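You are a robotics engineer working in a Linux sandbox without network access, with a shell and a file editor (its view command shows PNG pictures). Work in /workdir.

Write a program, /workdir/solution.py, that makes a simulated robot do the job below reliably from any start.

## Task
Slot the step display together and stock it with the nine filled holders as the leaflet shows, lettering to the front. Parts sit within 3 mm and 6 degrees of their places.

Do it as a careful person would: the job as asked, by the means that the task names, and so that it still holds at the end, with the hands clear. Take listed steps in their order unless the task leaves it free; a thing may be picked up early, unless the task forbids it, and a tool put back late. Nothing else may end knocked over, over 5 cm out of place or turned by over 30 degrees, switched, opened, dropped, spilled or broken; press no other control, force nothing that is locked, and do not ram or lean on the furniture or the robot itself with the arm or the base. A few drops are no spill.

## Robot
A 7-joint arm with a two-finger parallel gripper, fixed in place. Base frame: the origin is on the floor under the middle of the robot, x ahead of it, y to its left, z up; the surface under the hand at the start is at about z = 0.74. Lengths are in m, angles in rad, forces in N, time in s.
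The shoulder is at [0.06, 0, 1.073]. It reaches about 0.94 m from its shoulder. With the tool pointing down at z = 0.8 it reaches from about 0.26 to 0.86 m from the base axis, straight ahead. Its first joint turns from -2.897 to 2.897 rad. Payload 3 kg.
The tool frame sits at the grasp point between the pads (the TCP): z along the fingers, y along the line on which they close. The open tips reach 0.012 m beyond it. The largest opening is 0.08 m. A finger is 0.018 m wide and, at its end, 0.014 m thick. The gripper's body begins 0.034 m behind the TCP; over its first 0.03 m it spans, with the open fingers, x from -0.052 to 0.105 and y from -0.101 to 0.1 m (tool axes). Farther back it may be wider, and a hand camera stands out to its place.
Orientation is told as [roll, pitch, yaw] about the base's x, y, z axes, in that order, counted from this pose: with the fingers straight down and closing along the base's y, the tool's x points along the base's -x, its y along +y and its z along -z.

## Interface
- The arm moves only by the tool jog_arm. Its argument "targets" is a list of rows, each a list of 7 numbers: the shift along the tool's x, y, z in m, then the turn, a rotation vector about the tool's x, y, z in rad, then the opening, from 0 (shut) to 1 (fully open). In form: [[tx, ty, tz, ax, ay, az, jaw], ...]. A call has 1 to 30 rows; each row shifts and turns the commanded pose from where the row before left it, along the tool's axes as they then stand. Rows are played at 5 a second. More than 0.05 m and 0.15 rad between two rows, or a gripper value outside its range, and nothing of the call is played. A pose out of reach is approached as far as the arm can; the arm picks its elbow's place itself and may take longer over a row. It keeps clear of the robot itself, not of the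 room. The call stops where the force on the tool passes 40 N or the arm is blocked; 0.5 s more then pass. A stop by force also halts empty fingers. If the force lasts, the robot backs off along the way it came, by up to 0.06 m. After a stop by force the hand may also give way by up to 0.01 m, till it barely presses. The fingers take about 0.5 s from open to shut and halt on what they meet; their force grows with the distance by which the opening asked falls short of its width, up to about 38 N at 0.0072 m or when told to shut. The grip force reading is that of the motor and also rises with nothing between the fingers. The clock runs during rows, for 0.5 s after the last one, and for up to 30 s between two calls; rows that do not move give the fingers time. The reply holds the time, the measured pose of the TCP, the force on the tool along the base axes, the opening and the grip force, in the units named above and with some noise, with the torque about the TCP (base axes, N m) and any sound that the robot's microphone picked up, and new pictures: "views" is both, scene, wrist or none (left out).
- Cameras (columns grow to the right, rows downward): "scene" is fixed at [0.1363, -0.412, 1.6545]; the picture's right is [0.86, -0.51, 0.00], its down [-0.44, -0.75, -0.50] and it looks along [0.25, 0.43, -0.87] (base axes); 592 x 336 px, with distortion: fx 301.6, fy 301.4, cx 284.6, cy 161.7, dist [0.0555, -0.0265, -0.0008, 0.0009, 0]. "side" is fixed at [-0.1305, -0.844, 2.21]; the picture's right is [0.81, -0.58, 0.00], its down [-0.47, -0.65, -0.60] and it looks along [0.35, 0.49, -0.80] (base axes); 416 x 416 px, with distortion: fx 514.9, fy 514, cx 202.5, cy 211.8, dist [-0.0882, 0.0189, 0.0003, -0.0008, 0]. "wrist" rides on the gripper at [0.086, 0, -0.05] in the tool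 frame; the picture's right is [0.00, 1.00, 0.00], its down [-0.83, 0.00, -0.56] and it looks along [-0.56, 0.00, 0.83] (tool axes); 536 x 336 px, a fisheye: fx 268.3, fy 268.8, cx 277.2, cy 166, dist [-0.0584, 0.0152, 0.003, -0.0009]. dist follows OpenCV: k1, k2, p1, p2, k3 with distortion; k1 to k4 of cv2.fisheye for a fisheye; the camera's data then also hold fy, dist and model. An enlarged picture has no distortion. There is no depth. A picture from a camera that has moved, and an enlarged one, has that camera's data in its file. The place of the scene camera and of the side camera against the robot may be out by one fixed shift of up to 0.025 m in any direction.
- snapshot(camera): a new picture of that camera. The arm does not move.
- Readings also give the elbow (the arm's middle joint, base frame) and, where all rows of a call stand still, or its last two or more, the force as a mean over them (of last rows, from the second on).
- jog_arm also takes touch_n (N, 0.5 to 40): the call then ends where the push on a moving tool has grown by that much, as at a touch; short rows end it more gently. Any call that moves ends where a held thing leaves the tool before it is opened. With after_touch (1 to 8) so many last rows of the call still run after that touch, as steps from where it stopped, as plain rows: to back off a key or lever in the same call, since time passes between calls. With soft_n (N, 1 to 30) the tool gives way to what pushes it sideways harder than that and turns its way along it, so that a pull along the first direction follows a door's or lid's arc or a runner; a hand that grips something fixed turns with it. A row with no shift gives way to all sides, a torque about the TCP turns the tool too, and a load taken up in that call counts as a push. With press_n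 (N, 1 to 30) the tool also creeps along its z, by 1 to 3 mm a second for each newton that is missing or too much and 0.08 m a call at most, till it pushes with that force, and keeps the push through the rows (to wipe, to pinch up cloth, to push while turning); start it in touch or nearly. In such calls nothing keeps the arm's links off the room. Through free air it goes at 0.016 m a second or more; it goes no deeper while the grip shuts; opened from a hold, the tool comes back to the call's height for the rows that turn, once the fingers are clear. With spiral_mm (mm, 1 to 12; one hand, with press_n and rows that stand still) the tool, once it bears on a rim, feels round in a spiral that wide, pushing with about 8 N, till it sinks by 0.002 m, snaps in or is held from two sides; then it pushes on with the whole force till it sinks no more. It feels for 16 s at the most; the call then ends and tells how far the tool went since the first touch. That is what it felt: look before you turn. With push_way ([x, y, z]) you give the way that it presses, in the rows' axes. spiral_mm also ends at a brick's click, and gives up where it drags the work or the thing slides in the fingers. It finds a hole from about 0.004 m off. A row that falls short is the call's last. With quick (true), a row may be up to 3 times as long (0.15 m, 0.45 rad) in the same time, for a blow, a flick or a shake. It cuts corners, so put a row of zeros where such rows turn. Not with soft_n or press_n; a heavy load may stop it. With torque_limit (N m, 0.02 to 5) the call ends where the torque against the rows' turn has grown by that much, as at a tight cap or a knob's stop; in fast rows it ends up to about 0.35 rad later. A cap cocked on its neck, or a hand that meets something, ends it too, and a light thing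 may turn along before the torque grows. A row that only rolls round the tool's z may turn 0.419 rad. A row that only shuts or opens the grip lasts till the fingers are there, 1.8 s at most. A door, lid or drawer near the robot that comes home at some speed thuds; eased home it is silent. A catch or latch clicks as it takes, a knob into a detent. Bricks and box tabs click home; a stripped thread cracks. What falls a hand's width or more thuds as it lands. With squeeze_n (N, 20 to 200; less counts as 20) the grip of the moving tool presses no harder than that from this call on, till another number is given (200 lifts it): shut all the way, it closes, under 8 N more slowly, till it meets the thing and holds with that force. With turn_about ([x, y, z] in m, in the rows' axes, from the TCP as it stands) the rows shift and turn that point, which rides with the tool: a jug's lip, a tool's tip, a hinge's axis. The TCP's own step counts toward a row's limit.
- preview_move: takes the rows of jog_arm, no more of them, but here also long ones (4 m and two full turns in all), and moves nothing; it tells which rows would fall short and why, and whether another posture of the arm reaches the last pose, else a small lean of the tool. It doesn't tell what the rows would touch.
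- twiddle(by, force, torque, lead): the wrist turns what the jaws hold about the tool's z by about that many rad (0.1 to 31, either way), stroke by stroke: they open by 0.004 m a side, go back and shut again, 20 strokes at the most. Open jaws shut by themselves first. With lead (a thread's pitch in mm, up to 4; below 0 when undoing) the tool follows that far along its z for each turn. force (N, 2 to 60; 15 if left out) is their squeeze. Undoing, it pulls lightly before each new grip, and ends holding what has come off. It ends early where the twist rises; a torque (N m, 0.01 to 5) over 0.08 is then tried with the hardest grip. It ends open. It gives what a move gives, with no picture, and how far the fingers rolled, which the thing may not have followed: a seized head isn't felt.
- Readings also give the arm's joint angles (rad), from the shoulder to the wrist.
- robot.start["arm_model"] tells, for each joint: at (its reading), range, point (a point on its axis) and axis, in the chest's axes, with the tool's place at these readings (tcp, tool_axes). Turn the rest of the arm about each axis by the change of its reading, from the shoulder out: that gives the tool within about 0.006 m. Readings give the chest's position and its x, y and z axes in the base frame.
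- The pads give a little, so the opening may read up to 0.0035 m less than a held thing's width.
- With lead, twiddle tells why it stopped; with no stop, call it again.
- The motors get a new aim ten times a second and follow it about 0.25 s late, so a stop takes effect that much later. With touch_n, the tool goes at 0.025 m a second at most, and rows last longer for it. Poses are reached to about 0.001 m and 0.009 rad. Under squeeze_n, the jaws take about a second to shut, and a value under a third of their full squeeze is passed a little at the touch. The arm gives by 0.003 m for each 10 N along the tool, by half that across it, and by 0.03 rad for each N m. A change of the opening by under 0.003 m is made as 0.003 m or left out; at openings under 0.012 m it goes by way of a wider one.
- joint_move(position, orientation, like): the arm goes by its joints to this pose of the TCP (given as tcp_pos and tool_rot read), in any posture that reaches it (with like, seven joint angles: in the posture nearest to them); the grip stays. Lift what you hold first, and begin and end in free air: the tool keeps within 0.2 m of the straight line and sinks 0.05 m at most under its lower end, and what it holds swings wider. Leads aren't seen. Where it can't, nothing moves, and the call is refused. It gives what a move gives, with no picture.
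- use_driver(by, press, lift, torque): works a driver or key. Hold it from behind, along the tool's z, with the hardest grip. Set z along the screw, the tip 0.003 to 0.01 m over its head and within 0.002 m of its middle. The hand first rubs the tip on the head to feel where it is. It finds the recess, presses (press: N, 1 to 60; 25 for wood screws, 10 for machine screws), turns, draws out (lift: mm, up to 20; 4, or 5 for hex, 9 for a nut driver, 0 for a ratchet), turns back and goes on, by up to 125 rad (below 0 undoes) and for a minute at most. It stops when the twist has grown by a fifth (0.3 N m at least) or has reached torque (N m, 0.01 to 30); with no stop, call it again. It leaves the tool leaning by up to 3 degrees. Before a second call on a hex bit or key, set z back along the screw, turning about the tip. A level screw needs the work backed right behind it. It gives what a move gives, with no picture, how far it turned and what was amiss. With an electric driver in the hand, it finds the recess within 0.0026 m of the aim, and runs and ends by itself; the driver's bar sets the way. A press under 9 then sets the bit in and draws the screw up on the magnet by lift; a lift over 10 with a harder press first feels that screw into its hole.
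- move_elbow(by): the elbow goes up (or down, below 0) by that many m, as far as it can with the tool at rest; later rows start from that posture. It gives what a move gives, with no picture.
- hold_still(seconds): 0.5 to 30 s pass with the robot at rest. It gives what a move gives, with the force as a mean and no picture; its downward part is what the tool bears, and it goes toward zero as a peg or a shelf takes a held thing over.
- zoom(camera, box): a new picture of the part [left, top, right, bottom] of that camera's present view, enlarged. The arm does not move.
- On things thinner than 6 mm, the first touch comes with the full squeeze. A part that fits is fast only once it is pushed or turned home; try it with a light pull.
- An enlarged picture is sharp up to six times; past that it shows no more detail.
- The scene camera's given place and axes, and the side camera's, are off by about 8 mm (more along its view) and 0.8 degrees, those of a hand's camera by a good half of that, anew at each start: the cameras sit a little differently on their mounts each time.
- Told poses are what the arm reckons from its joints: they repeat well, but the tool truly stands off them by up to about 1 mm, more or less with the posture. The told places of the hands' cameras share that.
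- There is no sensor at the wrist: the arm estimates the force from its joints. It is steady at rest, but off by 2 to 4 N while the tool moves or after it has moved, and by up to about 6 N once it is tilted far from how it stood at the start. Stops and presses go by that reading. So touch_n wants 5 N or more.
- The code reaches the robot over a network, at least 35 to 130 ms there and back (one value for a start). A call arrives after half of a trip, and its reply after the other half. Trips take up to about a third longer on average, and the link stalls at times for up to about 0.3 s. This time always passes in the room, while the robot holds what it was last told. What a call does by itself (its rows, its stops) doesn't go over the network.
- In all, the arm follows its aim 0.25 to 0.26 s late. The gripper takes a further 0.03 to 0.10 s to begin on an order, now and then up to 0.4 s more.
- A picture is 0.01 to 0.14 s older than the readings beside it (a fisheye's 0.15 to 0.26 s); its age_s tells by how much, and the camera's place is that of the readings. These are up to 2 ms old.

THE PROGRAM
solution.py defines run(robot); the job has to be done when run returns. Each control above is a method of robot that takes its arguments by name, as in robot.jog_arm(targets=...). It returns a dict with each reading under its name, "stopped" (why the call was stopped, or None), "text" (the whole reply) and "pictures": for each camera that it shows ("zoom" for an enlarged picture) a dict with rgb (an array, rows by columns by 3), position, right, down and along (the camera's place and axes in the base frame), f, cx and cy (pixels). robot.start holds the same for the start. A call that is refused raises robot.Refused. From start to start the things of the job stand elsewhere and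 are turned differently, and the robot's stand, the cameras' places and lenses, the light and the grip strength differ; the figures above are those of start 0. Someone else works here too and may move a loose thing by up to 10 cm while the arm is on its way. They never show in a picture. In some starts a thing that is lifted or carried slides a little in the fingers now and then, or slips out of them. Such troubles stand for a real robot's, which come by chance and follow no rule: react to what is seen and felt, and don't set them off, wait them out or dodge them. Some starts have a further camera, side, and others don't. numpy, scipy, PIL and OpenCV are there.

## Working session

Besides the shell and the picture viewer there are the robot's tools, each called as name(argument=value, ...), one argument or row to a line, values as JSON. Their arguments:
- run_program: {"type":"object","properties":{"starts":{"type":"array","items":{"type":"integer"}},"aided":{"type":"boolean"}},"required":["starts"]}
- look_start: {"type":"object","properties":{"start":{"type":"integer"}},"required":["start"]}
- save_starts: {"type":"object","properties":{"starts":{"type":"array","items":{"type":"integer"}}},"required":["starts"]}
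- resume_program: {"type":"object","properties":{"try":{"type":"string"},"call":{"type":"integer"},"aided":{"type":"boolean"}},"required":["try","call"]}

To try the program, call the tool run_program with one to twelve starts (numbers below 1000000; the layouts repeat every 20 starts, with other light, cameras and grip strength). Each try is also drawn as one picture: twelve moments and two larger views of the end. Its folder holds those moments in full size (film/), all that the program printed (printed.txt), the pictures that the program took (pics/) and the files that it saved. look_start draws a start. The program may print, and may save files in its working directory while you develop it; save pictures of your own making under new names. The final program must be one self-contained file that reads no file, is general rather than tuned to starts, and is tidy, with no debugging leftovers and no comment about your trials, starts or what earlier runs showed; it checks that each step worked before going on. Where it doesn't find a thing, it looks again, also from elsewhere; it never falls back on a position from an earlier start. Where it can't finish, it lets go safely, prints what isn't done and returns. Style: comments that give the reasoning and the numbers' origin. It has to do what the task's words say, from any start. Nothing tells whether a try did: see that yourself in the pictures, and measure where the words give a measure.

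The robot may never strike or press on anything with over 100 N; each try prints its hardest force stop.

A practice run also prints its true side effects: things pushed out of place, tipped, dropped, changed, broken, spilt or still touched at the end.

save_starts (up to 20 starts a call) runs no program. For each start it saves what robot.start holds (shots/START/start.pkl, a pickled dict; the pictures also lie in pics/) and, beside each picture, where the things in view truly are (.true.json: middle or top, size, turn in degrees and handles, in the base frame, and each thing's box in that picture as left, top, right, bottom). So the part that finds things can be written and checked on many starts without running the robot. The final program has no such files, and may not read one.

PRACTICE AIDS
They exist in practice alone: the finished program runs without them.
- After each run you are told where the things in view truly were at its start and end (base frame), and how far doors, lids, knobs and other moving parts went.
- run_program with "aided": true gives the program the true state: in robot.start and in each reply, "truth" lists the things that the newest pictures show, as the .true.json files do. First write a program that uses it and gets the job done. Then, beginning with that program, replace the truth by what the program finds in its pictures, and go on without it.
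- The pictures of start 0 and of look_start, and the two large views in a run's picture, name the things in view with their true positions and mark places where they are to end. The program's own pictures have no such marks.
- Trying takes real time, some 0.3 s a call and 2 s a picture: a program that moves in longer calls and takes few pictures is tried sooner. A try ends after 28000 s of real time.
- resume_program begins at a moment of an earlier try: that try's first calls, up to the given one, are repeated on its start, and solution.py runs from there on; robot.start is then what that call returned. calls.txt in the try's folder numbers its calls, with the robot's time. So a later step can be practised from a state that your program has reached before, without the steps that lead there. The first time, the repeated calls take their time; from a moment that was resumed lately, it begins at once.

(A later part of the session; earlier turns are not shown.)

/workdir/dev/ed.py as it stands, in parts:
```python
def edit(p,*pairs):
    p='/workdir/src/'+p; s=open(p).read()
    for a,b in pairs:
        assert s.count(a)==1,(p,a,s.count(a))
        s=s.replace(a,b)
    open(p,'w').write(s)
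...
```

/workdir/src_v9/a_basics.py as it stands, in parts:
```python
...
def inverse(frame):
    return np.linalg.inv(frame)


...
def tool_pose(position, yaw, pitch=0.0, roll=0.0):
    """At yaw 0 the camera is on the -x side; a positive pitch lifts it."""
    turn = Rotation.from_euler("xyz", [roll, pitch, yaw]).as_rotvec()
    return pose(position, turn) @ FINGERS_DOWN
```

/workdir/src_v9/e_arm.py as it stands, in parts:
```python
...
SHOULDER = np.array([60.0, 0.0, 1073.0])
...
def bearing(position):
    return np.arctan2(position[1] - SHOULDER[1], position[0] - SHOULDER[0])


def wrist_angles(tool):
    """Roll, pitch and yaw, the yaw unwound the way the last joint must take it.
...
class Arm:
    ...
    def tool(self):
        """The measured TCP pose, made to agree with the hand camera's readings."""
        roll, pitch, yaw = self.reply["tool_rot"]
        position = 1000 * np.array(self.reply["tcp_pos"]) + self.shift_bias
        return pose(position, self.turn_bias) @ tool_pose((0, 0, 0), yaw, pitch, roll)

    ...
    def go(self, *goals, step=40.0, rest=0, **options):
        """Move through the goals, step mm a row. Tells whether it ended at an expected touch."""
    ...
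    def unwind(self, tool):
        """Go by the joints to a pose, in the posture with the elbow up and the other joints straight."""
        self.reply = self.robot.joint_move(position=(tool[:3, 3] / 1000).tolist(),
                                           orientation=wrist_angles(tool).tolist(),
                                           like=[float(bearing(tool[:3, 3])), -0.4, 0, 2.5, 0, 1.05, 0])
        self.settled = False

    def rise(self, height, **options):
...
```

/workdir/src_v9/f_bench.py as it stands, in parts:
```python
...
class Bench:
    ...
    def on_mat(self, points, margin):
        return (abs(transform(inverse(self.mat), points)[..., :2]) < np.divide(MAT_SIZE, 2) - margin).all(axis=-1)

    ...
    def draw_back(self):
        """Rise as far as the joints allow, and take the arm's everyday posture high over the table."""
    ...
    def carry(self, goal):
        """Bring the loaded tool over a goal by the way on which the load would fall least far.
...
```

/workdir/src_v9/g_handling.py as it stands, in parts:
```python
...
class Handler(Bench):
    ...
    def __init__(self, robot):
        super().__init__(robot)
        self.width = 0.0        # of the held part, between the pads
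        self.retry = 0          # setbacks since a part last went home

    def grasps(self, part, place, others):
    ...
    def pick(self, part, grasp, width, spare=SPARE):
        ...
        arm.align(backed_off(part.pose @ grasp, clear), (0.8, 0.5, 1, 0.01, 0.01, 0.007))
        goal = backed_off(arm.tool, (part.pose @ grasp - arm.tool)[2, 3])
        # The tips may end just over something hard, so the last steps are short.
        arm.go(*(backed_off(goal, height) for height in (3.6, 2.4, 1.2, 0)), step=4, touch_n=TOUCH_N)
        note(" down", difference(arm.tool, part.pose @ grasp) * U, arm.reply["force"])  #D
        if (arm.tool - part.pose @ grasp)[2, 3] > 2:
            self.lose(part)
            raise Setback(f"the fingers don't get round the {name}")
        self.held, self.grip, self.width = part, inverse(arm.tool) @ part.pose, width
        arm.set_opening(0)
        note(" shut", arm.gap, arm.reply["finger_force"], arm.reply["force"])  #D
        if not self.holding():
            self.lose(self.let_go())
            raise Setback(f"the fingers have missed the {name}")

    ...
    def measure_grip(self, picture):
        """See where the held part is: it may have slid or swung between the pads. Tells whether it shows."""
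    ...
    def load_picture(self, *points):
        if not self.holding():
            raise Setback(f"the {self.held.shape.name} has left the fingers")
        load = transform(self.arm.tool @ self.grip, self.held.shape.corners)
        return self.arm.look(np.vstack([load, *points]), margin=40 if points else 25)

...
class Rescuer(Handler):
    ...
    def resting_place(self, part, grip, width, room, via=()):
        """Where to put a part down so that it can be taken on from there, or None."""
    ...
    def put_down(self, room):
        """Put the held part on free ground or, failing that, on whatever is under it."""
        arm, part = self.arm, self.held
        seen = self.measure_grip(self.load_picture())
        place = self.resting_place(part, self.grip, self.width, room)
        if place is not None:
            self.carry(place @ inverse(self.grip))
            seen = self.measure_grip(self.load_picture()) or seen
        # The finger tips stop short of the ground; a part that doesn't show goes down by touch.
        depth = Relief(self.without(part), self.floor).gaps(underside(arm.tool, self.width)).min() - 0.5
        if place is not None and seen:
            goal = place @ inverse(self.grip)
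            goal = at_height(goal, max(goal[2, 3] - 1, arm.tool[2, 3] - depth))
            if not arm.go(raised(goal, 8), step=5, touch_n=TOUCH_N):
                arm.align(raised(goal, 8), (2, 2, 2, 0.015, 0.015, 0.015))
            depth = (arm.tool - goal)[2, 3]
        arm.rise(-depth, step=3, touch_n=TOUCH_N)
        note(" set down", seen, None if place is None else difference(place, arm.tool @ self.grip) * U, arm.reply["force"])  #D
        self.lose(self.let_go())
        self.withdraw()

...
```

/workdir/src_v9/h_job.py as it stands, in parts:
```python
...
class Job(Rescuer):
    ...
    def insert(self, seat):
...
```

```bash
cd /workdir; tail -45 runs/039_start61616/calls.txt | tr '\n' ';'; echo; grep -n joint_move runs/039_start61616/calls.txt; ls runs/039_start61616/pics/*.json | tail -4 | while read f; do echo $f; cat $f; echo; done; cat src/f_bench.py | sed -n 1,140p
```

```text
650 1177.1 s jog_arm;651 1178.3 s jog_arm;652 1179.1 s jog_arm;653 1180.2 s hold_still;654 1180.2 s zoom;655 1181.6 s jog_arm;656 1184.2 s jog_arm;657 1185.4 s jog_arm;658 1186.4 s jog_arm;659 1187.5 s hold_still;660 1187.5 s zoom;661 1193.7 s preview_move;662 1202.4 s jog_arm;663 1203.5 s hold_still;664 1203.6 s zoom;665 1205.9 s jog_arm;666 1207.1 s jog_arm;667 1208.1 s jog_arm;668 1209.2 s jog_arm;669 1211.0 s jog_arm;670 1213.0 s jog_arm;671 1214.1 s jog_arm;672 1214.9 s jog_arm;673 1215.7 s jog_arm;674 1216.6 s jog_arm;675 1217.7 s jog_arm;676 1218.5 s jog_arm;677 1219.2 s jog_arm;678 1220.2 s jog_arm;679 1221.3 s jog_arm;680 1222.1 s jog_arm;681 1222.9 s jog_arm;682 1223.9 s jog_arm;683 1224.9 s jog_arm;684 1225.7 s jog_arm;685 1226.5 s jog_arm;686 1227.6 s jog_arm;687 1228.6 s jog_arm;688 1229.4 s jog_arm;689 1230.2 s jog_arm;690 1231.2 s jog_arm;691 1232.4 s jog_arm;692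 1233.2 s jog_arm;693 1234.0 s jog_arm;694 1234.9 s jog_arm;
548:548 911.5 s joint_move
623:623 1090.2 s joint_move
runs/039_start61616/pics/699_zoom.json
{"position": [0.5067, -0.1602, 0.9928], "right": [-0.9861, 0.1663, 0.0009], "down": [0.1332, 0.7864, 0.6031], "along": [0.0996, 0.5948, -0.7977], "f": 393.8, "cx": 268.3, "cy": 391.8, "age_s": 0.252}
runs/039_start61616/pics/706_zoom.json
{"position": [0.5173, -0.0284, 0.9075], "right": [0.8695, 0.4939, 0.0013], "down": [0.472, -0.8301, -0.2967], "along": [-0.1455, 0.2586, -0.955], "f": 627.5, "cx": 271.3, "cy": 49.9, "age_s": 0.245}
runs/039_start61616/pics/712_zoom.json
{"position": [0.5169, -0.029, 0.8841], "right": [0.8694, 0.4942, 0.0009], "down": [0.4723, -0.8302, -0.2963], "along": [-0.1456, 0.258, -0.9551], "f": 485.2, "cx": 269.6, "cy": 145.1, "age_s": 0.251}
runs/039_start61616/pics/717_zoom.json
{"position": [0.4232, 0.0288, 0.8102], "right": [0.5014, 0.8652, 0.0025], "down": [0.2654, -0.1565, 0.9514], "along": [0.8235, -0.4763, -0.3082], "f": 487.3, "cx": 269.6, "cy": 143.5, "age_s": 0.224}
# ------------------------------------------------------------------- bench

HALF_TURN = pose(turn=(0, 0, np.pi))
KIT = {SHELF: 3, RAIL: 3, HOLDER: 9, PANEL: 2}     # the easiest to spot first
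# From close by, a true fit has a support of 0.65 or more, and a chance one
# 0.5 at the most. From far off, thin edges blur and a true fit may have less.
SEEN, GLIMPSED = 0.56, 0.44
RESTING = (5, 5, 0.5, 0.004, 0.004, 0.1)     # spread of a part that stands level
TOUCH_N = 7.0           # the force reading wanders by up to 4 N


def ring(middle, radius):
    angles = np.arange(12) * np.pi / 6
    return middle + radius * np.c_[np.cos(angles), np.sin(angles), 0 * angles]


@functools.lru_cache
def hand_outline(opening):
    return outline([*hand_boxes(opening), *BEHIND_LENS])


def hand_fits(tool, opening, parts, margin):
    """Whether the hand keeps clear of the parts."""
    boxes = np.array([*hand_boxes(opening), *BEHIND_LENS])
    edges = transform(tool, hand_outline(opening))
    return not any(inside(transform(inverse(part.pose), edges), part.shape.boxes, margin).any()
                   or inside(transform(inverse(tool) @ part.pose, part.shape.outline), boxes, margin).any()
                   for part in parts if norm(part.middle - tool[:3, 3]) < 350)


def cheapest_way(costs, heights, first, last):
    """The cells of the cheapest way across a grid of stages, rows and columns.

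    A step costs its length, the climb (in cells) included, times the cell's cost.
    """
    index, graph = np.arange(costs.size).reshape(costs.shape), 0
    for move in itertools.product((0, 1), (-1, 0, 1), (-1, 0, 1)):
        here = index[tuple(slice(max(-by, 0), size - max(by, 0)) for by, size in zip(move, index.shape))].ravel()
        there = here + np.dot(move, index.strides) // index.itemsize
        length = norm(move) + abs(heights.flat[there] - heights.flat[here])
        graph = graph + csr_matrix((length * costs.flat[there], (here, there)), (costs.size, costs.size))
    before = dijkstra(graph, indices=index[first], return_predecessors=True)[1]
    way = [index[last]]
    while before[way[-1]] >= 0:
        way.append(before[way[-1]])
    return np.unravel_index(way[::-1], costs.shape)


class Bench:
    """What is on the mat, and how to look at it and move over it."""

    def __init__(self, robot):
        self.robot, self.arm = robot, Arm(robot)
        self.mat, self.base, self.parts = None, None, []
        self.lost = []                          # parts to be looked for, as last seen
        self.held, self.grip = None, None       # a part, and its pose in the tool frame

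    @property
    def floor(self):
        return self.base.pose[2, 3] - BASE_THICKNESS if self.base else MAT_Z

    @property
    def seated(self):
        return [part for part in self.parts if part.seat]

    @property
    def loose(self):
        return [part for part in self.parts if part.shape in KIT and not part.seat]

    def without(self, *parts):
        return [other for other in self.parts if other not in parts]

    def lose(self, part):
        self.parts, part.seat = self.without(part), None
        self.lost.append(part)

    def on_mat(self, points, margin):
        return (abs(transform(inverse(self.mat), points)[..., :2]) < np.divide(MAT_SIZE, 2) - margin).all(axis=-1)

    def mat_grid(self, spacing, border):
        axes = [np.arange(-side / 2 - border, side / 2 + border, spacing) for side in MAT_SIZE]
        cells = np.stack(np.meshgrid(*axes, [0], indexing="ij"), axis=-1)[:, :, 0]
        return transform(at_height(self.mat, 0), cells)

    def draw_back(self):
        """Rise as far as the joints allow, and take the arm's everyday posture high over the table."""
        arm, clear = self.arm, backed_off(self.arm.tool, 30)
        angle, limit = bearing(clear[:3, 3]), max(stretch(arm.tool), EASY_STRETCH)
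        home = tool_pose(SHOULDER + (400 * np.cos(angle), 400 * np.sin(angle), 30), angle)
        note("!! draw back", arm.reply["joint angles"]) if arm.wound_up else 0  #D
        for goal in [*(at_height(clear, max(clear[2, 3], self.floor + height)) for height in (0, 150, 300)), home]:
            with contextlib.suppress(Setback):
                arm.go(drawn_in(goal, limit), step=25)
        arm.unwind(home)

    def travel(self, goal):
        """Up, across and down with 20 to spare, pausing at the corners so that they aren't cut."""
        if self.arm.wound_up:
            self.draw_back()
        relief = Relief(self.parts + self.lost, self.floor, 20)
        hand = np.vstack([hand_outline(0), hand_outline(FULL_OPENING)])

        def clear_height(tool):
            return tool[2, 3] + 20 - relief.gaps(transform(tool, hand)).min()

        start, goal = self.arm.tool, at_height(goal, max(goal[2, 3], clear_height(goal)))
        limit = max(stretch(start), stretch(goal), EASY_STRETCH)
        height = max(clear_height(drawn_in(tool, limit)) for tool in [start, *between(start, goal, 20)])
        up, over = (at_height(tool, max(height, tool[2, 3])) for tool in (start, goal))
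        limit = max(stretch(up), stretch(over), EASY_STRETCH)
        self.arm.go(up, up, *(drawn_in(tool, limit) for tool in between(up, over, 36)), over, goal)

    def carry(self, goal):
        """Bring the loaded tool over a goal by the way on which the load would fall least far.

        The load keeps 4 further above things than it can slide down, which is 20 at most.
        """
        start, shape, others = self.arm.tool, self.held.shape, self.without(self.held)
        middle = transform(self.grip, shape.middle)
        load = transform(self.grip, shape.outline) - middle
        hand, slide = hand_outline(self.arm.gap) - middle, np.clip(12 - middle[2] - load[:, 2].min(), 4, 20)
        grid = self.mat_grid(10, 100)
        exact, widened = Relief(others, self.floor), Relief(others, self.floor, 10)
        stages = [pose(-tool[:3, 3]) @ tool for tool in [start, *between(start, goal, np.inf)]]
        heights, costs = np.zeros((2, len(stages), *grid.shape[:2]))
        limit = max(stretch(start), stretch(goal), EASY_STRETCH)
        for stage, height, cost in zip(stages, heights, costs):
            height[:] = np.maximum(*(spare - widened.gaps(grid[:, :, None] + transform(stage, points)).min(axis=2)
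                                     for points, spare in ((load, slide + 4), (hand, 10))))
            fall = height + exact.gaps(grid[:, :, None] + transform(stage, load) * (1, 1, 0)).max(axis=2)
            tools = np.tile(stage @ pose(-middle), (*height.shape, 1, 1))
            tools[..., :3, 3] += grid + height[..., None] * (0, 0, 1)
            cost[:] = (fall + transform(stage, load)[:, 2].min() + 100 * ~self.on_mat(grid, 30)
                       + 100 * np.maximum(stretch(tools) - limit, 0))
        first, last = (np.unravel_index(norm((grid - transform(tool, middle))[..., :2]).argmin(), grid.shape[:2])
                       for tool in (start, goal))
        cells = cheapest_way(costs, heights / 10, (0, *first), (len(stages) - 1, *last))
        way = [pose(grid[row, column]) @ stages[stage] @ pose(-middle) for stage, row, column in zip(*cells)]
        levels = heights[cells] + [tool[2, 3] for tool in way]
        levels[[0, -1]] = np.maximum(levels[[0, -1]], (start[2, 3], goal[2, 3]))
```

View /workdir/runs/039_start61616/film.png

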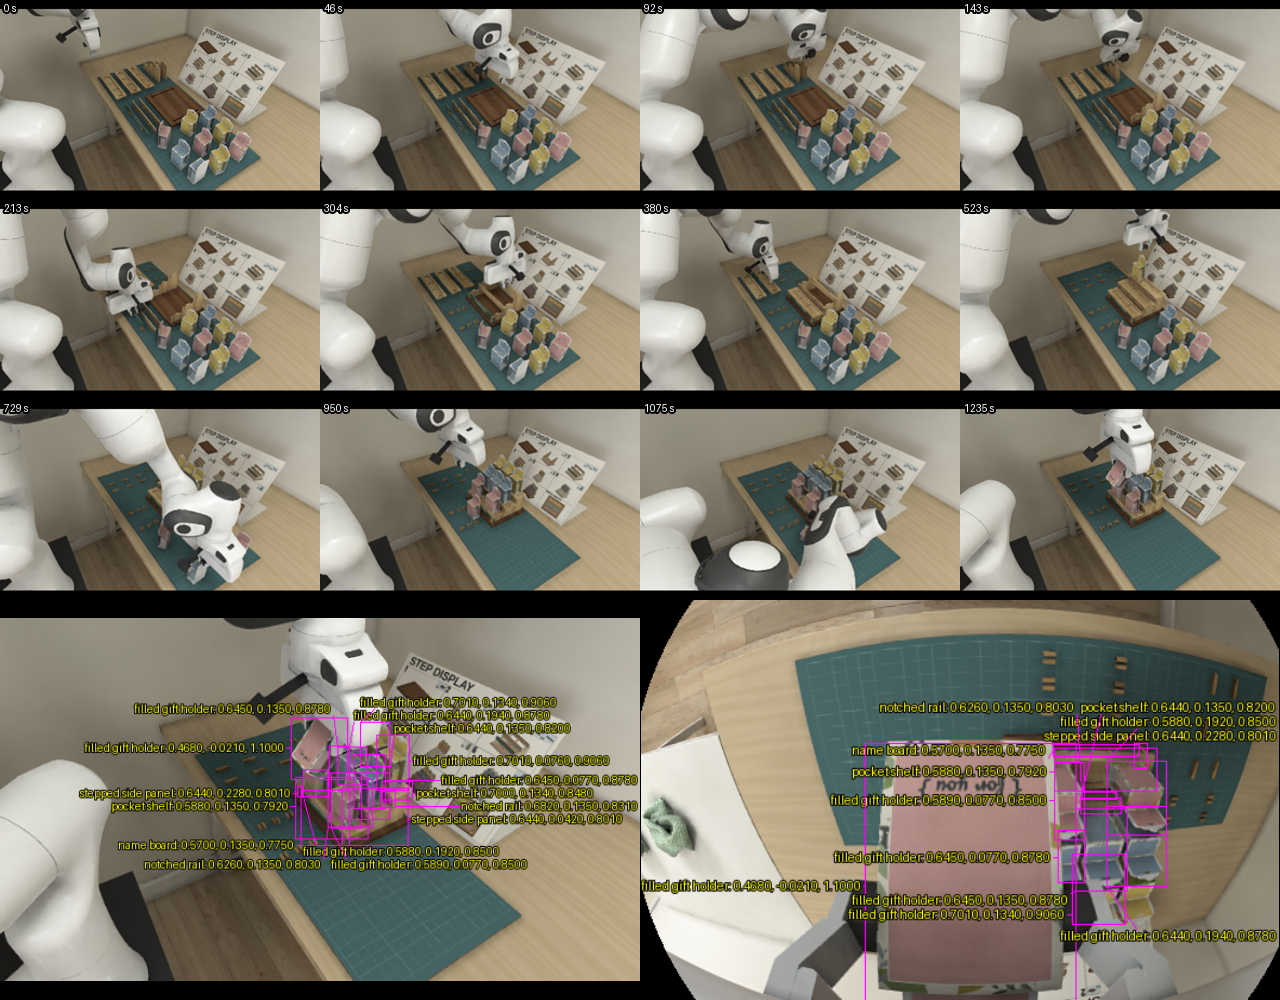

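```bash
cd /workdir && cmp solution.py dev/solution_v9.py; cat > solution.py <<'E'
import numpy as np
def run(robot):
    r = robot.hold_still(seconds=0.5)
    print(r["text"])
    print(robot.start.get("arm_model", {}).get("range"))
    j = np.array(r["joint angles"]); p = np.array(r["tcp_pos"]); o = list(r["tool_rot"])
    home = np.array([np.arctan2(p[1], p[0]-.06), -0.4, 0, 2.5, 0, 1.05, 0])
    def tr(name, p, o, like):
        try:
            kw = {} if like is None else dict(like=[float(x) for x in like])
            q = robot.joint_move(position=[float(x) for x in p], orientation=[float(x) for x in o], **kw)
            print(name, "OK", q["joint angles"], q["tcp_pos"], q["stopped"], q["finger_gap"], q["time_s"])
            return True
        except robot.Refused as e:
            print(name, "refused", e)
    tr("home", p, o, home) or tr("higher", p + (0, 0, .1), o, home) or tr("farther", p + (.1, 0, .1), o, home) or tr("same", p + (0,0,.02), o, j)
    for f in (.25, .5, .75, 1):
        tr(f, p, o, j + f * (home - j))
E
```

```text
(no output)
```

resume_program(
  try="039_start61616",
  call=670,
)

```text
start 61616: the program ran to its end; ended at 1217 s after 9 calls; force stops 0; side effects: none; picture: runs/040_start61616/film.png
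truly, at the start (base frame, m): stepped side panel middle [0.677, 0.396, 0.797], turned -180.0 degrees; stepped side panel middle [0.722, 0.396, 0.797], turned -180.0 degrees; name board middle [0.442, 0.134, 0.759], turned -90.0 degrees; pocket shelf middle [0.45, 0.402, 0.758], turned -90.0 degrees; filled gift holder middle [0.577, -0.128, 0.804], turned -92.0 degrees; filled gift holder middle [0.48, -0.028, 0.804], turned 38.0 degrees; filled gift holder middle [0.677, -0.21, 0.804], turned -78.0 degrees; notched rail middle [0.478, 0.134, 0.759], turned -90.0 degrees; pocket shelf middle [0.53, 0.402, 0.758], turned -90.0 degrees; filled gift holder middle [0.494, -0.201, 0.804], turned -176.0 degrees; filled gift holder middle [0.677, -0.046, 0.804], turned -89.0 degrees; filled gift holder middle [0.477, -0.128, 0.804], turned -82.0 degrees; notched rail middle [0.514, 0.134, 0.759], turned -90.0 degrees; pocket shelf middle [0.61, 0.402, 0.758], turned -90.0 degrees; filled gift holder middle [0.577, -0.21, 0.804], turned -100.0 degrees; filled gift holder middle [0.677, -0.128, 0.804], turned -93.0 degrees
truly, at the end (base frame, m): stepped side panel middle [0.644, 0.228, 0.801], turned -90.0 degrees; stepped side panel middle [0.644, 0.042, 0.801], turned -90.0 degrees; name board middle [0.57, 0.135, 0.775], turned -90.0 degrees; pocket shelf middle [0.7, 0.134, 0.848], turned -90.0 degrees; filled gift holder middle [0.588, 0.192, 0.85], turned -90.0 degrees; filled gift holder middle [0.589, 0.077, 0.85], turned -90.0 degrees; filled gift holder middle [0.468, -0.021, 1.1], turned -93.0 degrees; notched rail middle [0.682, 0.135, 0.831], turned -90.0 degrees; pocket shelf middle [0.644, 0.135, 0.82], turned -90.0 degrees; filled gift holder middle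 [0.645, 0.077, 0.878], turned -90.0 degrees; filled gift holder middle [0.644, 0.194, 0.878], turned -90.0 degrees; filled gift holder middle [0.645, 0.135, 0.878], turned -90.0 degrees; notched rail middle [0.626, 0.135, 0.803], turned -90.0 degrees; pocket shelf middle [0.588, 0.135, 0.792], turned -90.0 degrees; filled gift holder middle [0.701, 0.076, 0.906], turned -90.0 degrees; filled gift holder middle [0.701, 0.134, 0.906], turned -90.0 degrees
time_s: 1214.1
tcp_pos: [0.4592, -0.0202, 1.1036]
tool_rot: [-0.002, -0.005, -0.056]
force: [0.0, -0.6, -2.0]
mean force: [-0.06, -0.63, -1.98]
wrist_torque: [0.33, 0.1, -0.06]
finger_gap: 0.0503
finger_force: 40.0
joint angles: [2.367, 0.607, -2.512, 2.459, 0.367, 1.213, -0.311]
elbow: [0.0039, 0.1231, 1.37]
chest position: [0.0002, -0.0, 1.0732]
chest axes: [[1.0, 0.0, 0.0], [0.0, 1.0, 0.0], [0.0, 0.0, 1.0]]
[[-2.86234, 2.86234], [-1.72788, 1.72788], [-2.86234, 2.86234], [0.10472, 3.03687], [-2.86234, 2.86234], [-0.57596, 3.12414], [-3.64774, 2.07694]]
home refused it found no way there; nothing moved
higher refused it found no way there; nothing moved
farther refused it found no way there; nothing moved
same OK [2.279, 0.656, -2.463, 2.412, 0.41, 1.288, -0.356] [0.4588, -0.02, 1.1235] None 0.0503 1215.3
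0.25 OK [2.15, 0.721, -2.347, 2.445, 0.513, 1.281, -0.438] [0.459, -0.0205, 1.1031] None 0.0503 1216.3
0.5 refused it found no way there; nothing moved
0.75 refused it found no way there; nothing moved
1 refused it found no way there; nothing moved
```

```bash
cd /workdir; grep -h "draw back" runs/*/printed.txt | head -30; cat > solution.py <<'E'
import numpy as np
def run(robot):
    r = robot.hold_still(seconds=0.5)
    p0 = np.array(r["tcp_pos"]); o = list(r["tool_rot"])
    home = np.array([np.arctan2(p0[1], p0[0]-.06), -0.4, 0, 2.5, 0, 1.05, 0])
    def tr(name, p, o, like):
        try:
            q = robot.joint_move(position=[float(x) for x in p], orientation=[float(x) for x in o], like=[float(x) for x in like])
            print(name, "OK", q["joint angles"], q["tcp_pos"], q["stopped"], q["finger_gap"], q["time_s"])
            return abs(q["joint angles"][2]) < 1
        except robot.Refused as e:
            print(name, "refused", e)
    try:
        q = robot.move_elbow(by=0.2); print("elbow", q["joint angles"], q["elbow"], q["text"][:160].replace("\n"," "))
    except robot.Refused as e:
        print("elbow refused", e)
    if tr("home", p0, o, home): return
    for k in range(5):
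        q = robot.jog_arm(targets=[[-0.025, 0, 0, 0, 0, 0, 0]] * 2)
        print("out", q["tcp_pos"], q["joint angles"])
        if tr("here", q["tcp_pos"], o, home) or tr("home", p0, o, home): return
E
```

```text
(no output)
```

resume_program(
  try="039_start61616",
  call=670,
)

```text
start 61616: the program ran to its end; ended at 1231 s after 18 calls; force stops 0; side effects: none; picture: runs/041_start61616/film.png
truly, at the start (base frame, m): stepped side panel middle [0.677, 0.396, 0.797], turned -180.0 degrees; stepped side panel middle [0.722, 0.396, 0.797], turned -180.0 degrees; name board middle [0.442, 0.134, 0.759], turned -90.0 degrees; pocket shelf middle [0.45, 0.402, 0.758], turned -90.0 degrees; filled gift holder middle [0.577, -0.128, 0.804], turned -92.0 degrees; filled gift holder middle [0.48, -0.028, 0.804], turned 38.0 degrees; filled gift holder middle [0.677, -0.21, 0.804], turned -78.0 degrees; notched rail middle [0.478, 0.134, 0.759], turned -90.0 degrees; pocket shelf middle [0.53, 0.402, 0.758], turned -90.0 degrees; filled gift holder middle [0.494, -0.201, 0.804], turned -176.0 degrees; filled gift holder middle [0.677, -0.046, 0.804], turned -89.0 degrees; filled gift holder middle [0.477, -0.128, 0.804], turned -82.0 degrees; notched rail middle [0.514, 0.134, 0.759], turned -90.0 degrees; pocket shelf middle [0.61, 0.402, 0.758], turned -90.0 degrees; filled gift holder middle [0.577, -0.21, 0.804], turned -100.0 degrees; filled gift holder middle [0.677, -0.128, 0.804], turned -93.0 degrees
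truly, at the end (base frame, m): stepped side panel middle [0.644, 0.228, 0.801], turned -90.0 degrees; stepped side panel middle [0.644, 0.042, 0.801], turned -90.0 degrees; name board middle [0.57, 0.135, 0.775], turned -90.0 degrees; pocket shelf middle [0.7, 0.134, 0.848], turned -90.0 degrees; filled gift holder middle [0.588, 0.192, 0.85], turned -90.0 degrees; filled gift holder middle [0.589, 0.077, 0.85], turned -90.0 degrees; filled gift holder middle [0.469, -0.021, 1.1], turned -93.0 degrees; notched rail middle [0.682, 0.135, 0.831], turned -90.0 degrees; pocket shelf middle [0.644, 0.135, 0.82], turned -90.0 degrees; filled gift holder middle [0.645, 0.077, 0.878], turned -90.0 degrees; filled gift holder middle [0.644, 0.194, 0.878], turned -90.0 degrees; filled gift holder middle [0.645, 0.135, 0.878], turned -90.0 degrees; notched rail middle [0.626, 0.135, 0.803], turned -90.0 degrees; pocket shelf middle [0.588, 0.135, 0.792], turned -90.0 degrees; filled gift holder middle [0.701, 0.076, 0.906], turned -90.0 degrees; filled gift holder middle [0.701, 0.134, 0.906], turned -90.0 degrees
elbow [2.717, 0.511, -2.808, 2.47, 0.175, 1.161, -0.145] [-0.0079, 0.0601, 1.3868] time_s: 1215.4 tcp_pos: [0.4591, -0.0199, 1.1032] tool_rot: [-0.002, -0.004, -0.054] force: [-0.4, -0.9, -1.1] wrist_torque: [0.11, -0.15, -0.06] finger_gap: 0.
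home refused it found no way there; nothing moved
out [0.5094, -0.0229, 1.1036] [2.478, 0.382, -2.585, 2.327, 0.216, 1.15, -0.173]
here refused it found no way there; nothing moved
home refused it found no way there; nothing moved
out [0.5586, -0.025, 1.1033] [2.288, 0.237, -2.389, 2.176, 0.176, 1.141, -0.134]
here refused it found no way there; nothing moved
home refused it found no way there; nothing moved
out [0.6086, -0.0286, 1.1035] [2.231, 0.033, -2.29, 2.011, 0.024, 1.148, -0.016]
here OK [2.819, 0.021, -2.873, 2.011, 0.007, 1.148, -0.003] [0.6087, -0.029, 1.1032] None 0.0503 1223.4
home refused it found no way there; nothing moved
out [0.6586, -0.031, 1.1041] [2.627, -0.148, -2.651, 1.817, -0.073, 1.19, 0.052]
here refused it found no way there; nothing moved
home refused it found no way there; nothing moved
out [0.7082, -0.0343, 1.1038] [2.492, -0.367, -2.435, 1.592, -0.246, 1.271, 0.152]
here refused it found no way there; nothing moved
home OK [-0.042, -0.483, -0.007, 2.473, -0.005, 1.145, 0.005] [0.4592, -0.0202, 1.1036] None 0.0503 1230.6
```

```bash
cd /workdir && sed -n 140,165p src/f_bench.py; python3 - <<'E'
import sys
sys.path.insert(0,'dev')
from ed import edit
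edit('e_arm.py',('''        """Go by the joints to a pose, in the posture with the elbow up and the other joints straight."""
        self.reply = self.robot.joint_move(position=(tool[:3, 3] / 1000).tolist(),
                                           orientation=wrist_angles(tool).tolist(),
                                           like=[float(bearing(tool[:3, 3])), -0.4, 0, 2.5, 0, 1.05, 0])
        self.settled = False
''','''        """Go by the joints to a pose, with the elbow up and the other joints straight. Tells whether that worked."""
        with contextlib.suppress(self.robot.Refused):
            self.reply = self.robot.joint_move(position=(tool[:3, 3] / 1000).tolist(),
                                               orientation=wrist_angles(tool).tolist(),
                                               like=[float(bearing(tool[:3, 3])), -0.4, 0, 2.5, 0, 1.05, 0])
        self.settled = False
        return not self.wound_up
'''))
edit('f_bench.py',('''        """Rise as far as the joints allow, and take the arm's everyday posture high over the table."""
''','''        """Rise as far as the joints allow, and take the arm's everyday posture high over the table.

        A shoulder that has turned right over finds the way there only from
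        further out, where the upper arm leans forward as far as it will lean back.
        """
'''),('''        home = tool_pose(SHOULDER + (400 * np.cos(angle), 400 * np.sin(angle), 30), angle)
''','''        home, outside = (tool_pose(SHOULDER + (reach * np.cos(angle), reach * np.sin(angle), height), angle)
                         for reach, height in ((400, 30), (650, 80)))
'''),('''        arm.unwind(home)
''','''        if not arm.unwind(home):
            with contextlib.suppress(Setback):
                arm.go(outside, step=25)
            arm.unwind(home)
'''))
edit('g_handling.py',('''        self.retry = 0          # setbacks since a part last went home
''','''        self.source = None      # the tool's pose when it took that part
        self.put_downs = 0      # tries at putting that part down
        self.retry = 0          # setbacks since a part last went home
'''),('''inverse(arm.tool) @ part.pose, width
''','''inverse(arm.tool) @ part.pose, width
        self.source, self.put_downs = arm.tool, 0
'''),('''on free ground or, failing that, on whatever is under it."""
''','''on free ground or, if there is none or that has failed twice, back where it was."""
'''),('''        seen = self.measure_grip(self.load_picture())
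        place = self.resting_place(part, self.grip, self.width, room)
        if place is not None:
            self.carry(place @ inverse(self.grip))
            seen = self.measure_grip(self.load_picture()) or seen
''','''        self.put_downs += 1
        seen = self.measure_grip(self.load_picture())
        place = self.resting_place(part, self.grip, self.width, room) if self.put_downs < 3 else None
        self.carry(self.source if place is None else place @ inverse(self.grip))
        seen = self.measure_grip(self.load_picture()) or seen
'''))
E
dev/final.sh; awk 'length>120' solution.py | wc -l; grep -l "set down" runs/*/* 2>/dev/null | head -3; grep -h "set down" runs/*/*.txt | grep -c None;  grep -H "set down" runs/*/*.txt | grep None | cut -c1-150; grep -H "draw back" runs/*/*.txt | cut -c1-170 | tail -20; cat dev/mk.sh dev/log.py dev/plan.py
```

```text
        levels[[0, -1]] = np.maximum(levels[[0, -1]], (start[2, 3], goal[2, 3]))
        # The way climbs before it goes on, and has no dips.
        levels = np.minimum(np.maximum.accumulate(levels), np.maximum.accumulate(levels[::-1])[::-1])
        way = map(at_height, [start, *way[1:-1], goal], maximum_filter(levels, 3))
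        note("  carry", len(levels), levels.max() - self.floor)  #D
        self.arm.go(*way, at_height(goal, levels[-1]), step=20)

    def lower(self, goal):
        """Down among the parts, slowly enough to stop at a touch."""
        if self.arm.go(goal, step=5, touch_n=TOUCH_N):
            raise Setback("something is in the way")

    def aim_at(self, target, distance, yaw, pitch):
        tool = viewpoint(target, distance, yaw, pitch)
        if tool is not None:
            self.travel(tool)

    def view(self, target, radius, distance, yaw, pitch):
        self.aim_at(target, distance, yaw, pitch)
        return self.arm.look(ring(target, radius))

    def find_mat(self):
        """Roughly from the first pictures or from a sweep, then from right above it."""
        rough = best(find_mat([Picture(shot, np.eye(4))]) for shot in self.robot.start["pictures"].values())
        sweep = [SHOULDER * (1, 1, 0) + (480 * np.cos(angle), 480 * np.sin(angle), MAT_Z)
                 for angle in (0, -1, 0.4, 1.4)]
undefined set()
unused {'run'}
0
runs/020_start1/log.txt
runs/020_start1/solution.py
runs/020_start10/log.txt
41
runs/021_start10/log.txt:c55 p15 f64  set down True None [1.20 1.40 2.90]
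runs/021_start13/log.txt:c55 p15 f65  set down False None [-0.10 -0.10 0.40]
runs/021_start2/log.txt:c348 p81 f376  set down True None [-0.80 0.80 -0.80]
runs/021_start2/log.txt:c395 p91 f422  set down True None [-0.70 0.80 1.30]
runs/021_start2/log.txt:c442 p101 f468  set down True None [-0.20 0.40 0.20]
runs/021_start4/log.txt:c273 p68 f304  set down True None [-0.90 -0.10 1.80]
runs/023_start9718/log.txt:c221 p46 f215  set down True None [0.30 2.30 1.60]
runs/024_start21808/log.txt:c213 p33 f188  set down True None [-1.10 0.20 -0.10]
runs/025_start34/log.txt:c631 p142 f452  set down True None [-0.50 2.70 -0.70]
runs/030_start64/log.txt:c199 p47 f212  set down True None [1.00 -1.50 1.40]
runs/030_start65/log.txt:c224 p49 f240  set down True None [-0.80 -0.30 -4.10]
runs/030_start66/log.txt:c334 p76 f281  set down True None [-0.90 0.80 0.30]
runs/030_start66/log.txt:c420 p95 f347  set down False None [-0.30 0.20 -0.80]
runs/030_start68/log.txt:c282 p70 f301  set down True None [-0.60 0.30 1.90]
runs/030_start69/log.txt:c582 p118 f411  set down True None [-0.60 -2.70 -0.80]
runs/030_start71/log.txt:c189 p47 f216  set down False None [1.20 0.30 2.40]
runs/030_start72/log.txt:c209 p48 f205  set down True None [-1.40 -0.20 2.80]
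runs/030_start72/log.txt:c583 p132 f468  set down True None [-2.00 1.40 0.90]
runs/031_start63/log.txt:c641 p139 f552  set down True None [0.40 0.30 2.00]
runs/031_start66/log.txt:c526 p127 f414  set down True None [-1.70 -1.60 -0.90]
runs/031_start70/log.txt:c293 p71 f289  set down True None [0.50 -0.50 -2.70]
runs/031_start71/log.txt:c354 p96 f540  set down False None [0.60 1.10 1.00]
runs/031_start72/log.txt:c654 p180 f938  set down True None [-2.60 1.00 2.50]
runs/031_start72/log.txt:c729 p200 f1011  set down True None [-1.20 0.10 0.60]
runs/031_start73/log.txt:c210 p50 f178  set down True None [-0.60 0.20 2.80]
runs/031_start73/log.txt:c354 p88 f317  set down False None [-0.60 0.20 -0.20]
runs/031_start80/log.txt:c202 p47 f195  set down True None [1.00 -1.30 0.20]
runs/031_start80/log.txt:c397 p92 f351  set down True None [-0.20 -3.20 -2.60]
runs/036_start31516/log.txt:c892 p201 f925  set down True None [0.50 0.20 2.10]
runs/036_start31516/log.txt:c935 p211 f974  set down True None [-0.10 -0.30 1.90]
runs/036_start31516/log.txt:c978 p221 f1023  set down True None [-0.60 -1.40 3.20]
runs/036_start31516/log.txt:c1021 p231 f1072  set down True None [0.00 0.10 3.90]
runs/036_start31516/log.txt:c1161 p263 f1224  set down True None [0.70 0.00 3.90]
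runs/036_start31516/log.txt:c1252 p284 f1324  set down True None [0.30 0.70 1.80]
runs/036_start31516/log.txt:c1295 p294 f1373  set down True None [0.90 0.40 0.70]
runs/036_start31516/log.txt:c1338 p304 f1422  set down True None [1.30 1.00 1.60]
runs/036_start31516/log.txt:c1381 p314 f1470  set down True None [0.80 -0.50 2.10]
runs/036_start31516/log.txt:c1425 p324 f1519  set down True None [1.60 0.90 1.70]
runs/036_start31516/log.txt:c1470 p334 f1567  set down True None [2.10 1.30 0.60]
runs/037_start129/log.txt:c249 p67 f336  set down True None [1.50 -0.90 2.60]
runs/037_start129/log.txt:c285 p77 f380  set down True None [1.30 -1.40 0.30]
runs/026_start55/log.txt:c457 p88 f279 !! draw back [1.24 0.21 -0.29 2.44 0.10 0.66 -3.17]
runs/026_start55/log.txt:c477 p89 f279 !! draw back [1.23 0.21 -0.28 2.44 0.10 0.66 -3.18]
runs/026_start55/log.txt:c541 p100 f297 !! draw back [0.41 0.24 0.51 2.43 -0.18 0.67 -2.97]
runs/026_start55/log.txt:c566 p103 f310 !! draw back [0.55 0.18 0.01 2.43 0.09 0.39 -3.45]
runs/026_start55/log.txt:c623 p112 f344 !! draw back [0.52 0.22 0.41 2.43 -0.14 0.66 -2.99]
runs/026_start55/log.txt:c701 p124 f391 !! draw back [0.91 0.20 0.03 2.44 0.00 0.66 -3.10]
runs/026_start55/log.txt:c726 p127 f396 !! draw back [1.00 0.28 -0.42 2.22 0.12 0.81 -3.43]
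runs/026_start55/log.txt:c783 p136 f430 !! draw back [0.52 0.21 0.40 2.44 -0.12 0.66 -3.01]
runs/026_start61/log.txt:c41 p13 f67 !! draw back [0.56 0.14 0.50 2.23 -0.21 0.40 -2.93]
runs/026_start61/log.txt:c442 p99 f379 !! draw back [0.31 0.41 0.45 2.08 -0.28 0.71 -2.99]
runs/026_start61/log.txt:c773 p158 f625 !! draw back [0.65 0.37 0.09 2.08 -0.05 0.69 -3.15]
runs/030_start70/log.txt:c345 p87 f327 !! draw back [1.04 0.46 0.21 2.04 -0.08 0.62 2.08]
runs/030_start70/log.txt:c438 p109 f403 !! draw back [1.05 0.47 0.21 2.04 -0.08 0.63 2.08]
runs/030_start80/log.txt:c484 p118 f496 !! draw back [2.33 0.31 -2.03 2.94 0.68 0.49 -0.36]
runs/030_start80/log.txt:c579 p138 f570 !! draw back [0.60 0.09 -0.21 2.68 -0.06 0.39 2.06]
runs/030_start80/log.txt:c615 p140 f570 !! draw back [0.60 0.09 -0.21 2.68 -0.08 0.39 2.08]
runs/030_start80/log.txt:c826 p186 f734 !! draw back [0.61 0.09 -0.21 2.68 -0.07 0.39 2.07]
runs/030_start80/log.txt:c846 p187 f734 !! draw back [0.67 0.10 -0.28 2.68 -0.07 0.40 2.07]
runs/036_start31000/log.txt:c440 p101 f431 !! draw back [-1.74 -0.23 1.55 2.11 0.21 1.06 1.71]
runs/036_start31516/log.txt:c1476 p335 f1567 !! draw back [1.74 0.79 -1.40 1.87 0.80 1.20 0.64]
#!/bin/bash
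# usage: mk.sh [dev suffix files]
cd /workdir; cat src/*.py "$@" > solution.py; python3 -m py_compile solution.py


# ---- dev logging
import pickle as _pk, time as _tm, traceback as _tb
U = np.array([1, 1, 1, 1e3, 1e3, 1e3]); _LOG = []; _PICS = []; _FITS = []; _N = [0]
def _f(x):
    if isinstance(x, (float, np.floating)): return '%.2f' % x
    if isinstance(x, (list, tuple, np.ndarray)): return '[' + ' '.join(_f(v) for v in x) + ']'
    return str(x)
def note(*a):
    with open('log.txt', 'a') as f: f.write('c%d p%d f%d ' % (_N[0], len(_PICS) - 1, len(_FITS) - 1) + ' '.join(map(_f, a)) + '\n')
_pic = Arm.picture
def _picture(self, shot):
    p = _pic(self, shot); p.index = len(_PICS); d = dict(p.__dict__)
    d['parts'] = [(o.shape.name, o.pose.copy(), o.colour, o.seat.name if o.seat else None) for o in _JOB[0].parts] if _JOB else []; d['mat'] = _JOB[0].mat if _JOB else None
    d['joints'] = self.reply.get('joint angles'); d['rgb'] = cv2.imencode('.png', p.rgb)[1].tobytes(); _PICS.append(d); return p
Arm.picture = _picture
_loc = locate
def locate(part, pictures, others, span, spread, pivot=None):
    r = _loc(part, pictures, others, span, spread, pivot)
    _FITS.append(dict(shape=part.shape.name, custom=None if part.shape in (BASE, RAIL, SHELF, PANEL, HOLDER) else dict(part.shape.__dict__), start=part.pose.copy(), pics=[p.index for p in pictures], others=[(o.shape.name, o.pose.copy()) for o in others if o is not part],
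                      span=span, spread=spread, pivot=pivot, pose=r.pose.copy(), support=r.support))
    return r
class _Robot:
    def __init__(s, r): s.r = r; s.start = r.start; s.Refused = r.Refused
    def __getattr__(s, n):
        def call(**k):
            _N[0] += 1; t = _tm.time(); o = getattr(s.r, n)(**k); _T[n] = _T.get(n, 0) + _tm.time() - t
            extra = {e: str(o[e])[:110] for e in set(o) - set(s.start) if not any(w in e for w in ('mean force', 'taken', 'joints allow', 'times; it', 'stopped in', 'stops so far', 'every row', 'would fall'))}
            if extra: note('!!', extra)
            if o.get('sound') or (o.get('stopped') and 'as much as was asked' not in str(o['stopped'])): note('!!', n, str(o.get('stopped'))[:130])
            if o.get('truth'): _TRUTH.append((len(_PICS), o['truth']))
            return o
        return call
_JOB = []; _ji = Job.__init__
def _init(self, robot): _ji(self, robot); _JOB.append(self)
Job.__init__ = _init
_TRUTH = []; _T = {}; _KEYS = set()
_run = run
def run(robot):
    t = _tm.time()
    try: _run(_Robot(robot))
    except Exception: note(_tb.format_exc()); print(_tb.format_exc()[-600:])
    note('real time', _tm.time() - t, _T)
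    _pk.dump((_PICS, _FITS, _TRUTH), open('log.pkl', 'wb'))
_SEED = 7; _PLAN = dict(panel=2, rail=0, shelf=0, holder=0); _STOP = 2; _CALLS = 650; _FLAT = 0.5
```

```bash
cd /workdir && python3 - <<'E'
import sys
sys.path.insert(0,'dev')
from ed import edit
edit('f_bench.py',('''        if not arm.unwind(home):
''','''        if not arm.unwind(home) and arm.tool[2, 3] > self.floor + 300:
'''))
edit('g_handling.py',('''on free ground or, if there is none or that has failed twice, back where it was."""
''','''on free ground or, failing that, on whatever is under it.

        From beside the mat, and after two vain tries, it goes back to where it was taken.
        """
'''),('''        self.carry(self.source if place is None else place @ inverse(self.grip))
        seen = self.measure_grip(self.load_picture()) or seen
''','''        if place is not None:
            self.carry(place @ inverse(self.grip))
            seen = self.measure_grip(self.load_picture()) or seen
        elif self.put_downs > 2 or not self.on_mat(arm.tool[:3, 3], 10):
            self.carry(self.source)
'''))
E
diff -r src src_v9; cat > dev/exp_unwind.py <<'E'

def run(robot):
    job = Job(robot); job.arm.opening = 0
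    print(job.arm.reply["joint angles"], job.arm.wound_up)
    job.draw_back()
    print(job.arm.reply["joint angles"], job.arm.wound_up, job.arm.reply["tcp_pos"], job.arm.gap)
E
dev/mk.sh dev/log.py dev/exp_unwind.py; cat dev/exp3.py | head -60
```

```text
diff -r src/e_arm.py src_v9/e_arm.py
143,147c143,146
<         """Go by the joints to a pose, with the elbow up and the other joints straight. Tells whether that worked."""
<         with contextlib.suppress(self.robot.Refused):
<             self.reply = self.robot.joint_move(position=(tool[:3, 3] / 1000).tolist(),
<                                                orientation=wrist_angles(tool).tolist(),
<                                                like=[float(bearing(tool[:3, 3])), -0.4, 0, 2.5, 0, 1.05, 0])
---
>         """Go by the joints to a pose, in the posture with the elbow up and the other joints straight."""
>         self.reply = self.robot.joint_move(position=(tool[:3, 3] / 1000).tolist(),
>                                            orientation=wrist_angles(tool).tolist(),
>                                            like=[float(bearing(tool[:3, 3])), -0.4, 0, 2.5, 0, 1.05, 0])
149d147
<         return not self.wound_up
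diff -r src/f_bench.py src_v9/f_bench.py
86,90c86
<         """Rise as far as the joints allow, and take the arm's everyday posture high over the table.
< 
<         A shoulder that has turned right over finds the way there only from
<         further out, where the upper arm leans forward as far as it will lean back.
<         """
---
>         """Rise as far as the joints allow, and take the arm's everyday posture high over the table."""
93,94c89
<         home, outside = (tool_pose(SHOULDER + (reach * np.cos(angle), reach * np.sin(angle), height), angle)
<                          for reach, height in ((400, 30), (650, 80)))
---
>         home = tool_pose(SHOULDER + (400 * np.cos(angle), 400 * np.sin(angle), 30), angle)
99,102c94
<         if not arm.unwind(home) and arm.tool[2, 3] > self.floor + 300:
<             with contextlib.suppress(Setback):
<                 arm.go(outside, step=25)
<             arm.unwind(home)
---
>         arm.unwind(home)
diff -r src/g_handling.py src_v9/g_handling.py
105,106d104
<         self.source = None      # the tool's pose when it took that part
<         self.put_downs = 0      # tries at putting that part down
147d144
<         self.source, self.put_downs = arm.tool, 0
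403,406c400
<         """Put the held part on free ground or, failing that, on whatever is under it.
< 
<         From beside the mat, and after two vain tries, it goes back to where it was taken.
<         """
---
>         """Put the held part on free ground or, failing that, on whatever is under it."""
408d401
<         self.put_downs += 1
410c403
<         place = self.resting_place(part, self.grip, self.width, room) if self.put_downs < 3 else None
---
>         place = self.resting_place(part, self.grip, self.width, room)
414,415d406
<         elif self.put_downs > 2 or not self.on_mat(arm.tool[:3, 3], 10):
<             self.carry(self.source)
# forced drops: the fingers open at a random point of a carry
_PLAN = dict(panel=1, rail=2, shelf=0, holder=0); _STOP = 5; _FLAT = 0.6
_carry = Bench.carry; _RNG = []; _DONE = {}
def _drop_carry(self, goal):
    import sys
    if not _RNG: _RNG.append(np.random.default_rng(int(self.robot.start['pictures']['wrist']['rgb'].sum()) + _SEED))
    rng = _RNG[0]; kind = self.held.shape.name.split()[-1]
    left = KIT[self.held.shape] - sum(p.shape is self.held.shape for p in self.seated)
    todo = _PLAN[kind] - len(_DONE.setdefault(kind, set()))
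    if sys._getframe(1).f_code.co_name != 'insert' or len(self.seated) in _DONE[kind] or rng.random() >= todo / left:
        return _carry(self, goal)
    _DONE[kind].add(len(self.seated)); arm = self.arm
    def go(*way, **k):
        del arm.go
        n = max(int(rng.random() ** 1.4 * len(way)), 1); way = list(way[:n + 2])
        if kind == 'rail' and rng.random() < _FLAT: way += [way[-1] @ pose(turn=(rng.choice([-.3, .3]), 0, 0))] * 4
        way = arm.way(way, 20); rows = arm.rows(way)
        for r in rows[-2:]: r[-1] = (arm.gap + 7) / 80
        for i in range(len(rows) % 30 - 30, len(rows), 30):
            if i + 30 > 0: arm.reply = self.robot.jog_arm(targets=rows[max(i, 0):i + 30])
        arm.settled = False; note('== DROP', kind, n, transform(inverse(self.base.pose) @ arm.tool @ self.grip, self.held.shape.middle))
        arm.set_opening(0)
        raise Setback('forced')
    arm.go = go
    _carry(self, goal)
Bench.carry = _drop_carry
_search = Bench.search
def _search2(self, last, hints, spot, turn):
    if _N[0] > _CALLS: raise _Enough()
    shape = last.shape; part = _search(self, last, hints, spot, turn)
    if _TRUTH:
        names = {SHELF: ('shelf',), PANEL: ('panel',), RAIL: ('rail', 'board'), HOLDER: ('holder',)}[shape]
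        ts = [t for t in _TRUTH[-1][1] if any(n in t['name'] for n in names) and not any(p.shape is shape and norm(p.middle - 1000 * np.array(t['centre'])) < 6 for p in self.parts)]
        note(' TRUE', [(t['name'][:14], 1000 * np.array(t['centre']) - part.middle, t['tilt']) for t in ts])
    return part
Bench.search = _search2
_fs = Job.free_seats
class _Enough(Exception): pass
_adv = Job.advance
def _advance(self, seats):
    if len(self.seated) >= _STOP or _N[0] > _CALLS or self.retry > 4: raise _Enough()
    return _adv(self, seats)
Job.advance = _advance
def _run(robot):
    global print
    import builtins; print = lambda *a: None; job = Job(robot)
    try: job.work()
    except _Enough: pass
    finally: print = builtins.print
    print('seated', len(job.seated)); note('END seated', len(job.seated))
```

resume_program(
  try="039_start61616",
  call=670,
)

```text
start 61616: the program ran to its end; ended at 1225 s after 9 calls; force stops 0; side effects: none; picture: runs/042_start61616/film.png
truly, at the start (base frame, m): stepped side panel middle [0.677, 0.396, 0.797], turned -180.0 degrees; stepped side panel middle [0.722, 0.396, 0.797], turned -180.0 degrees; name board middle [0.442, 0.134, 0.759], turned -90.0 degrees; pocket shelf middle [0.45, 0.402, 0.758], turned -90.0 degrees; filled gift holder middle [0.577, -0.128, 0.804], turned -92.0 degrees; filled gift holder middle [0.48, -0.028, 0.804], turned 38.0 degrees; filled gift holder middle [0.677, -0.21, 0.804], turned -78.0 degrees; notched rail middle [0.478, 0.134, 0.759], turned -90.0 degrees; pocket shelf middle [0.53, 0.402, 0.758], turned -90.0 degrees; filled gift holder middle [0.494, -0.201, 0.804], turned -176.0 degrees; filled gift holder middle [0.677, -0.046, 0.804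], turned -89.0 degrees; filled gift holder middle [0.477, -0.128, 0.804], turned -82.0 degrees; notched rail middle [0.514, 0.134, 0.759], turned -90.0 degrees; pocket shelf middle [0.61, 0.402, 0.758], turned -90.0 degrees; filled gift holder middle [0.577, -0.21, 0.804], turned -100.0 degrees; filled gift holder middle [0.677, -0.128, 0.804], turned -93.0 degrees
truly, at the end (base frame, m): stepped side panel middle [0.644, 0.228, 0.801], turned -90.0 degrees; stepped side panel middle [0.644, 0.042, 0.801], turned -90.0 degrees; name board middle [0.57, 0.135, 0.775], turned -90.0 degrees; pocket shelf middle [0.7, 0.134, 0.848], turned -90.0 degrees; filled gift holder middle [0.588, 0.192, 0.85], turned -90.0 degrees; filled gift holder middle [0.589, 0.077, 0.85], turned -90.0 degrees; filled gift holder middle [0.468, -0.021, 1.1], turned -93.0 degrees; notched rail middle [0.682, 0.135, 0.831], turned -90.0 degrees; pocket shelf middle [0.644, 0.135, 0.82], turned -90.0 degrees; filled gift holder middle [0.645, 0.077, 0.878], turned -90.0 degrees; filled gift holder middle [0.644, 0.194, 0.878], turned -90.0 degrees; filled gift holder middle [0.645, 0.135, 0.878], turned -90.0 degrees; notched rail middle [0.626, 0.135, 0.803], turned -90.0 degrees; pocket shelf middle [0.588, 0.135, 0.792], turned -90.0 degrees; filled gift holder middle [0.701, 0.076, 0.906], turned -90.0 degrees; filled gift holder middle [0.701, 0.134, 0.906], turned -90.0 degrees
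[2.367, 0.607, -2.512, 2.459, 0.367, 1.213, -0.311] True
[-0.047, -0.482, -0.005, 2.471, 0.002, 1.148, -0.002] False [0.4591, -0.0203, 1.103] 50.2
```

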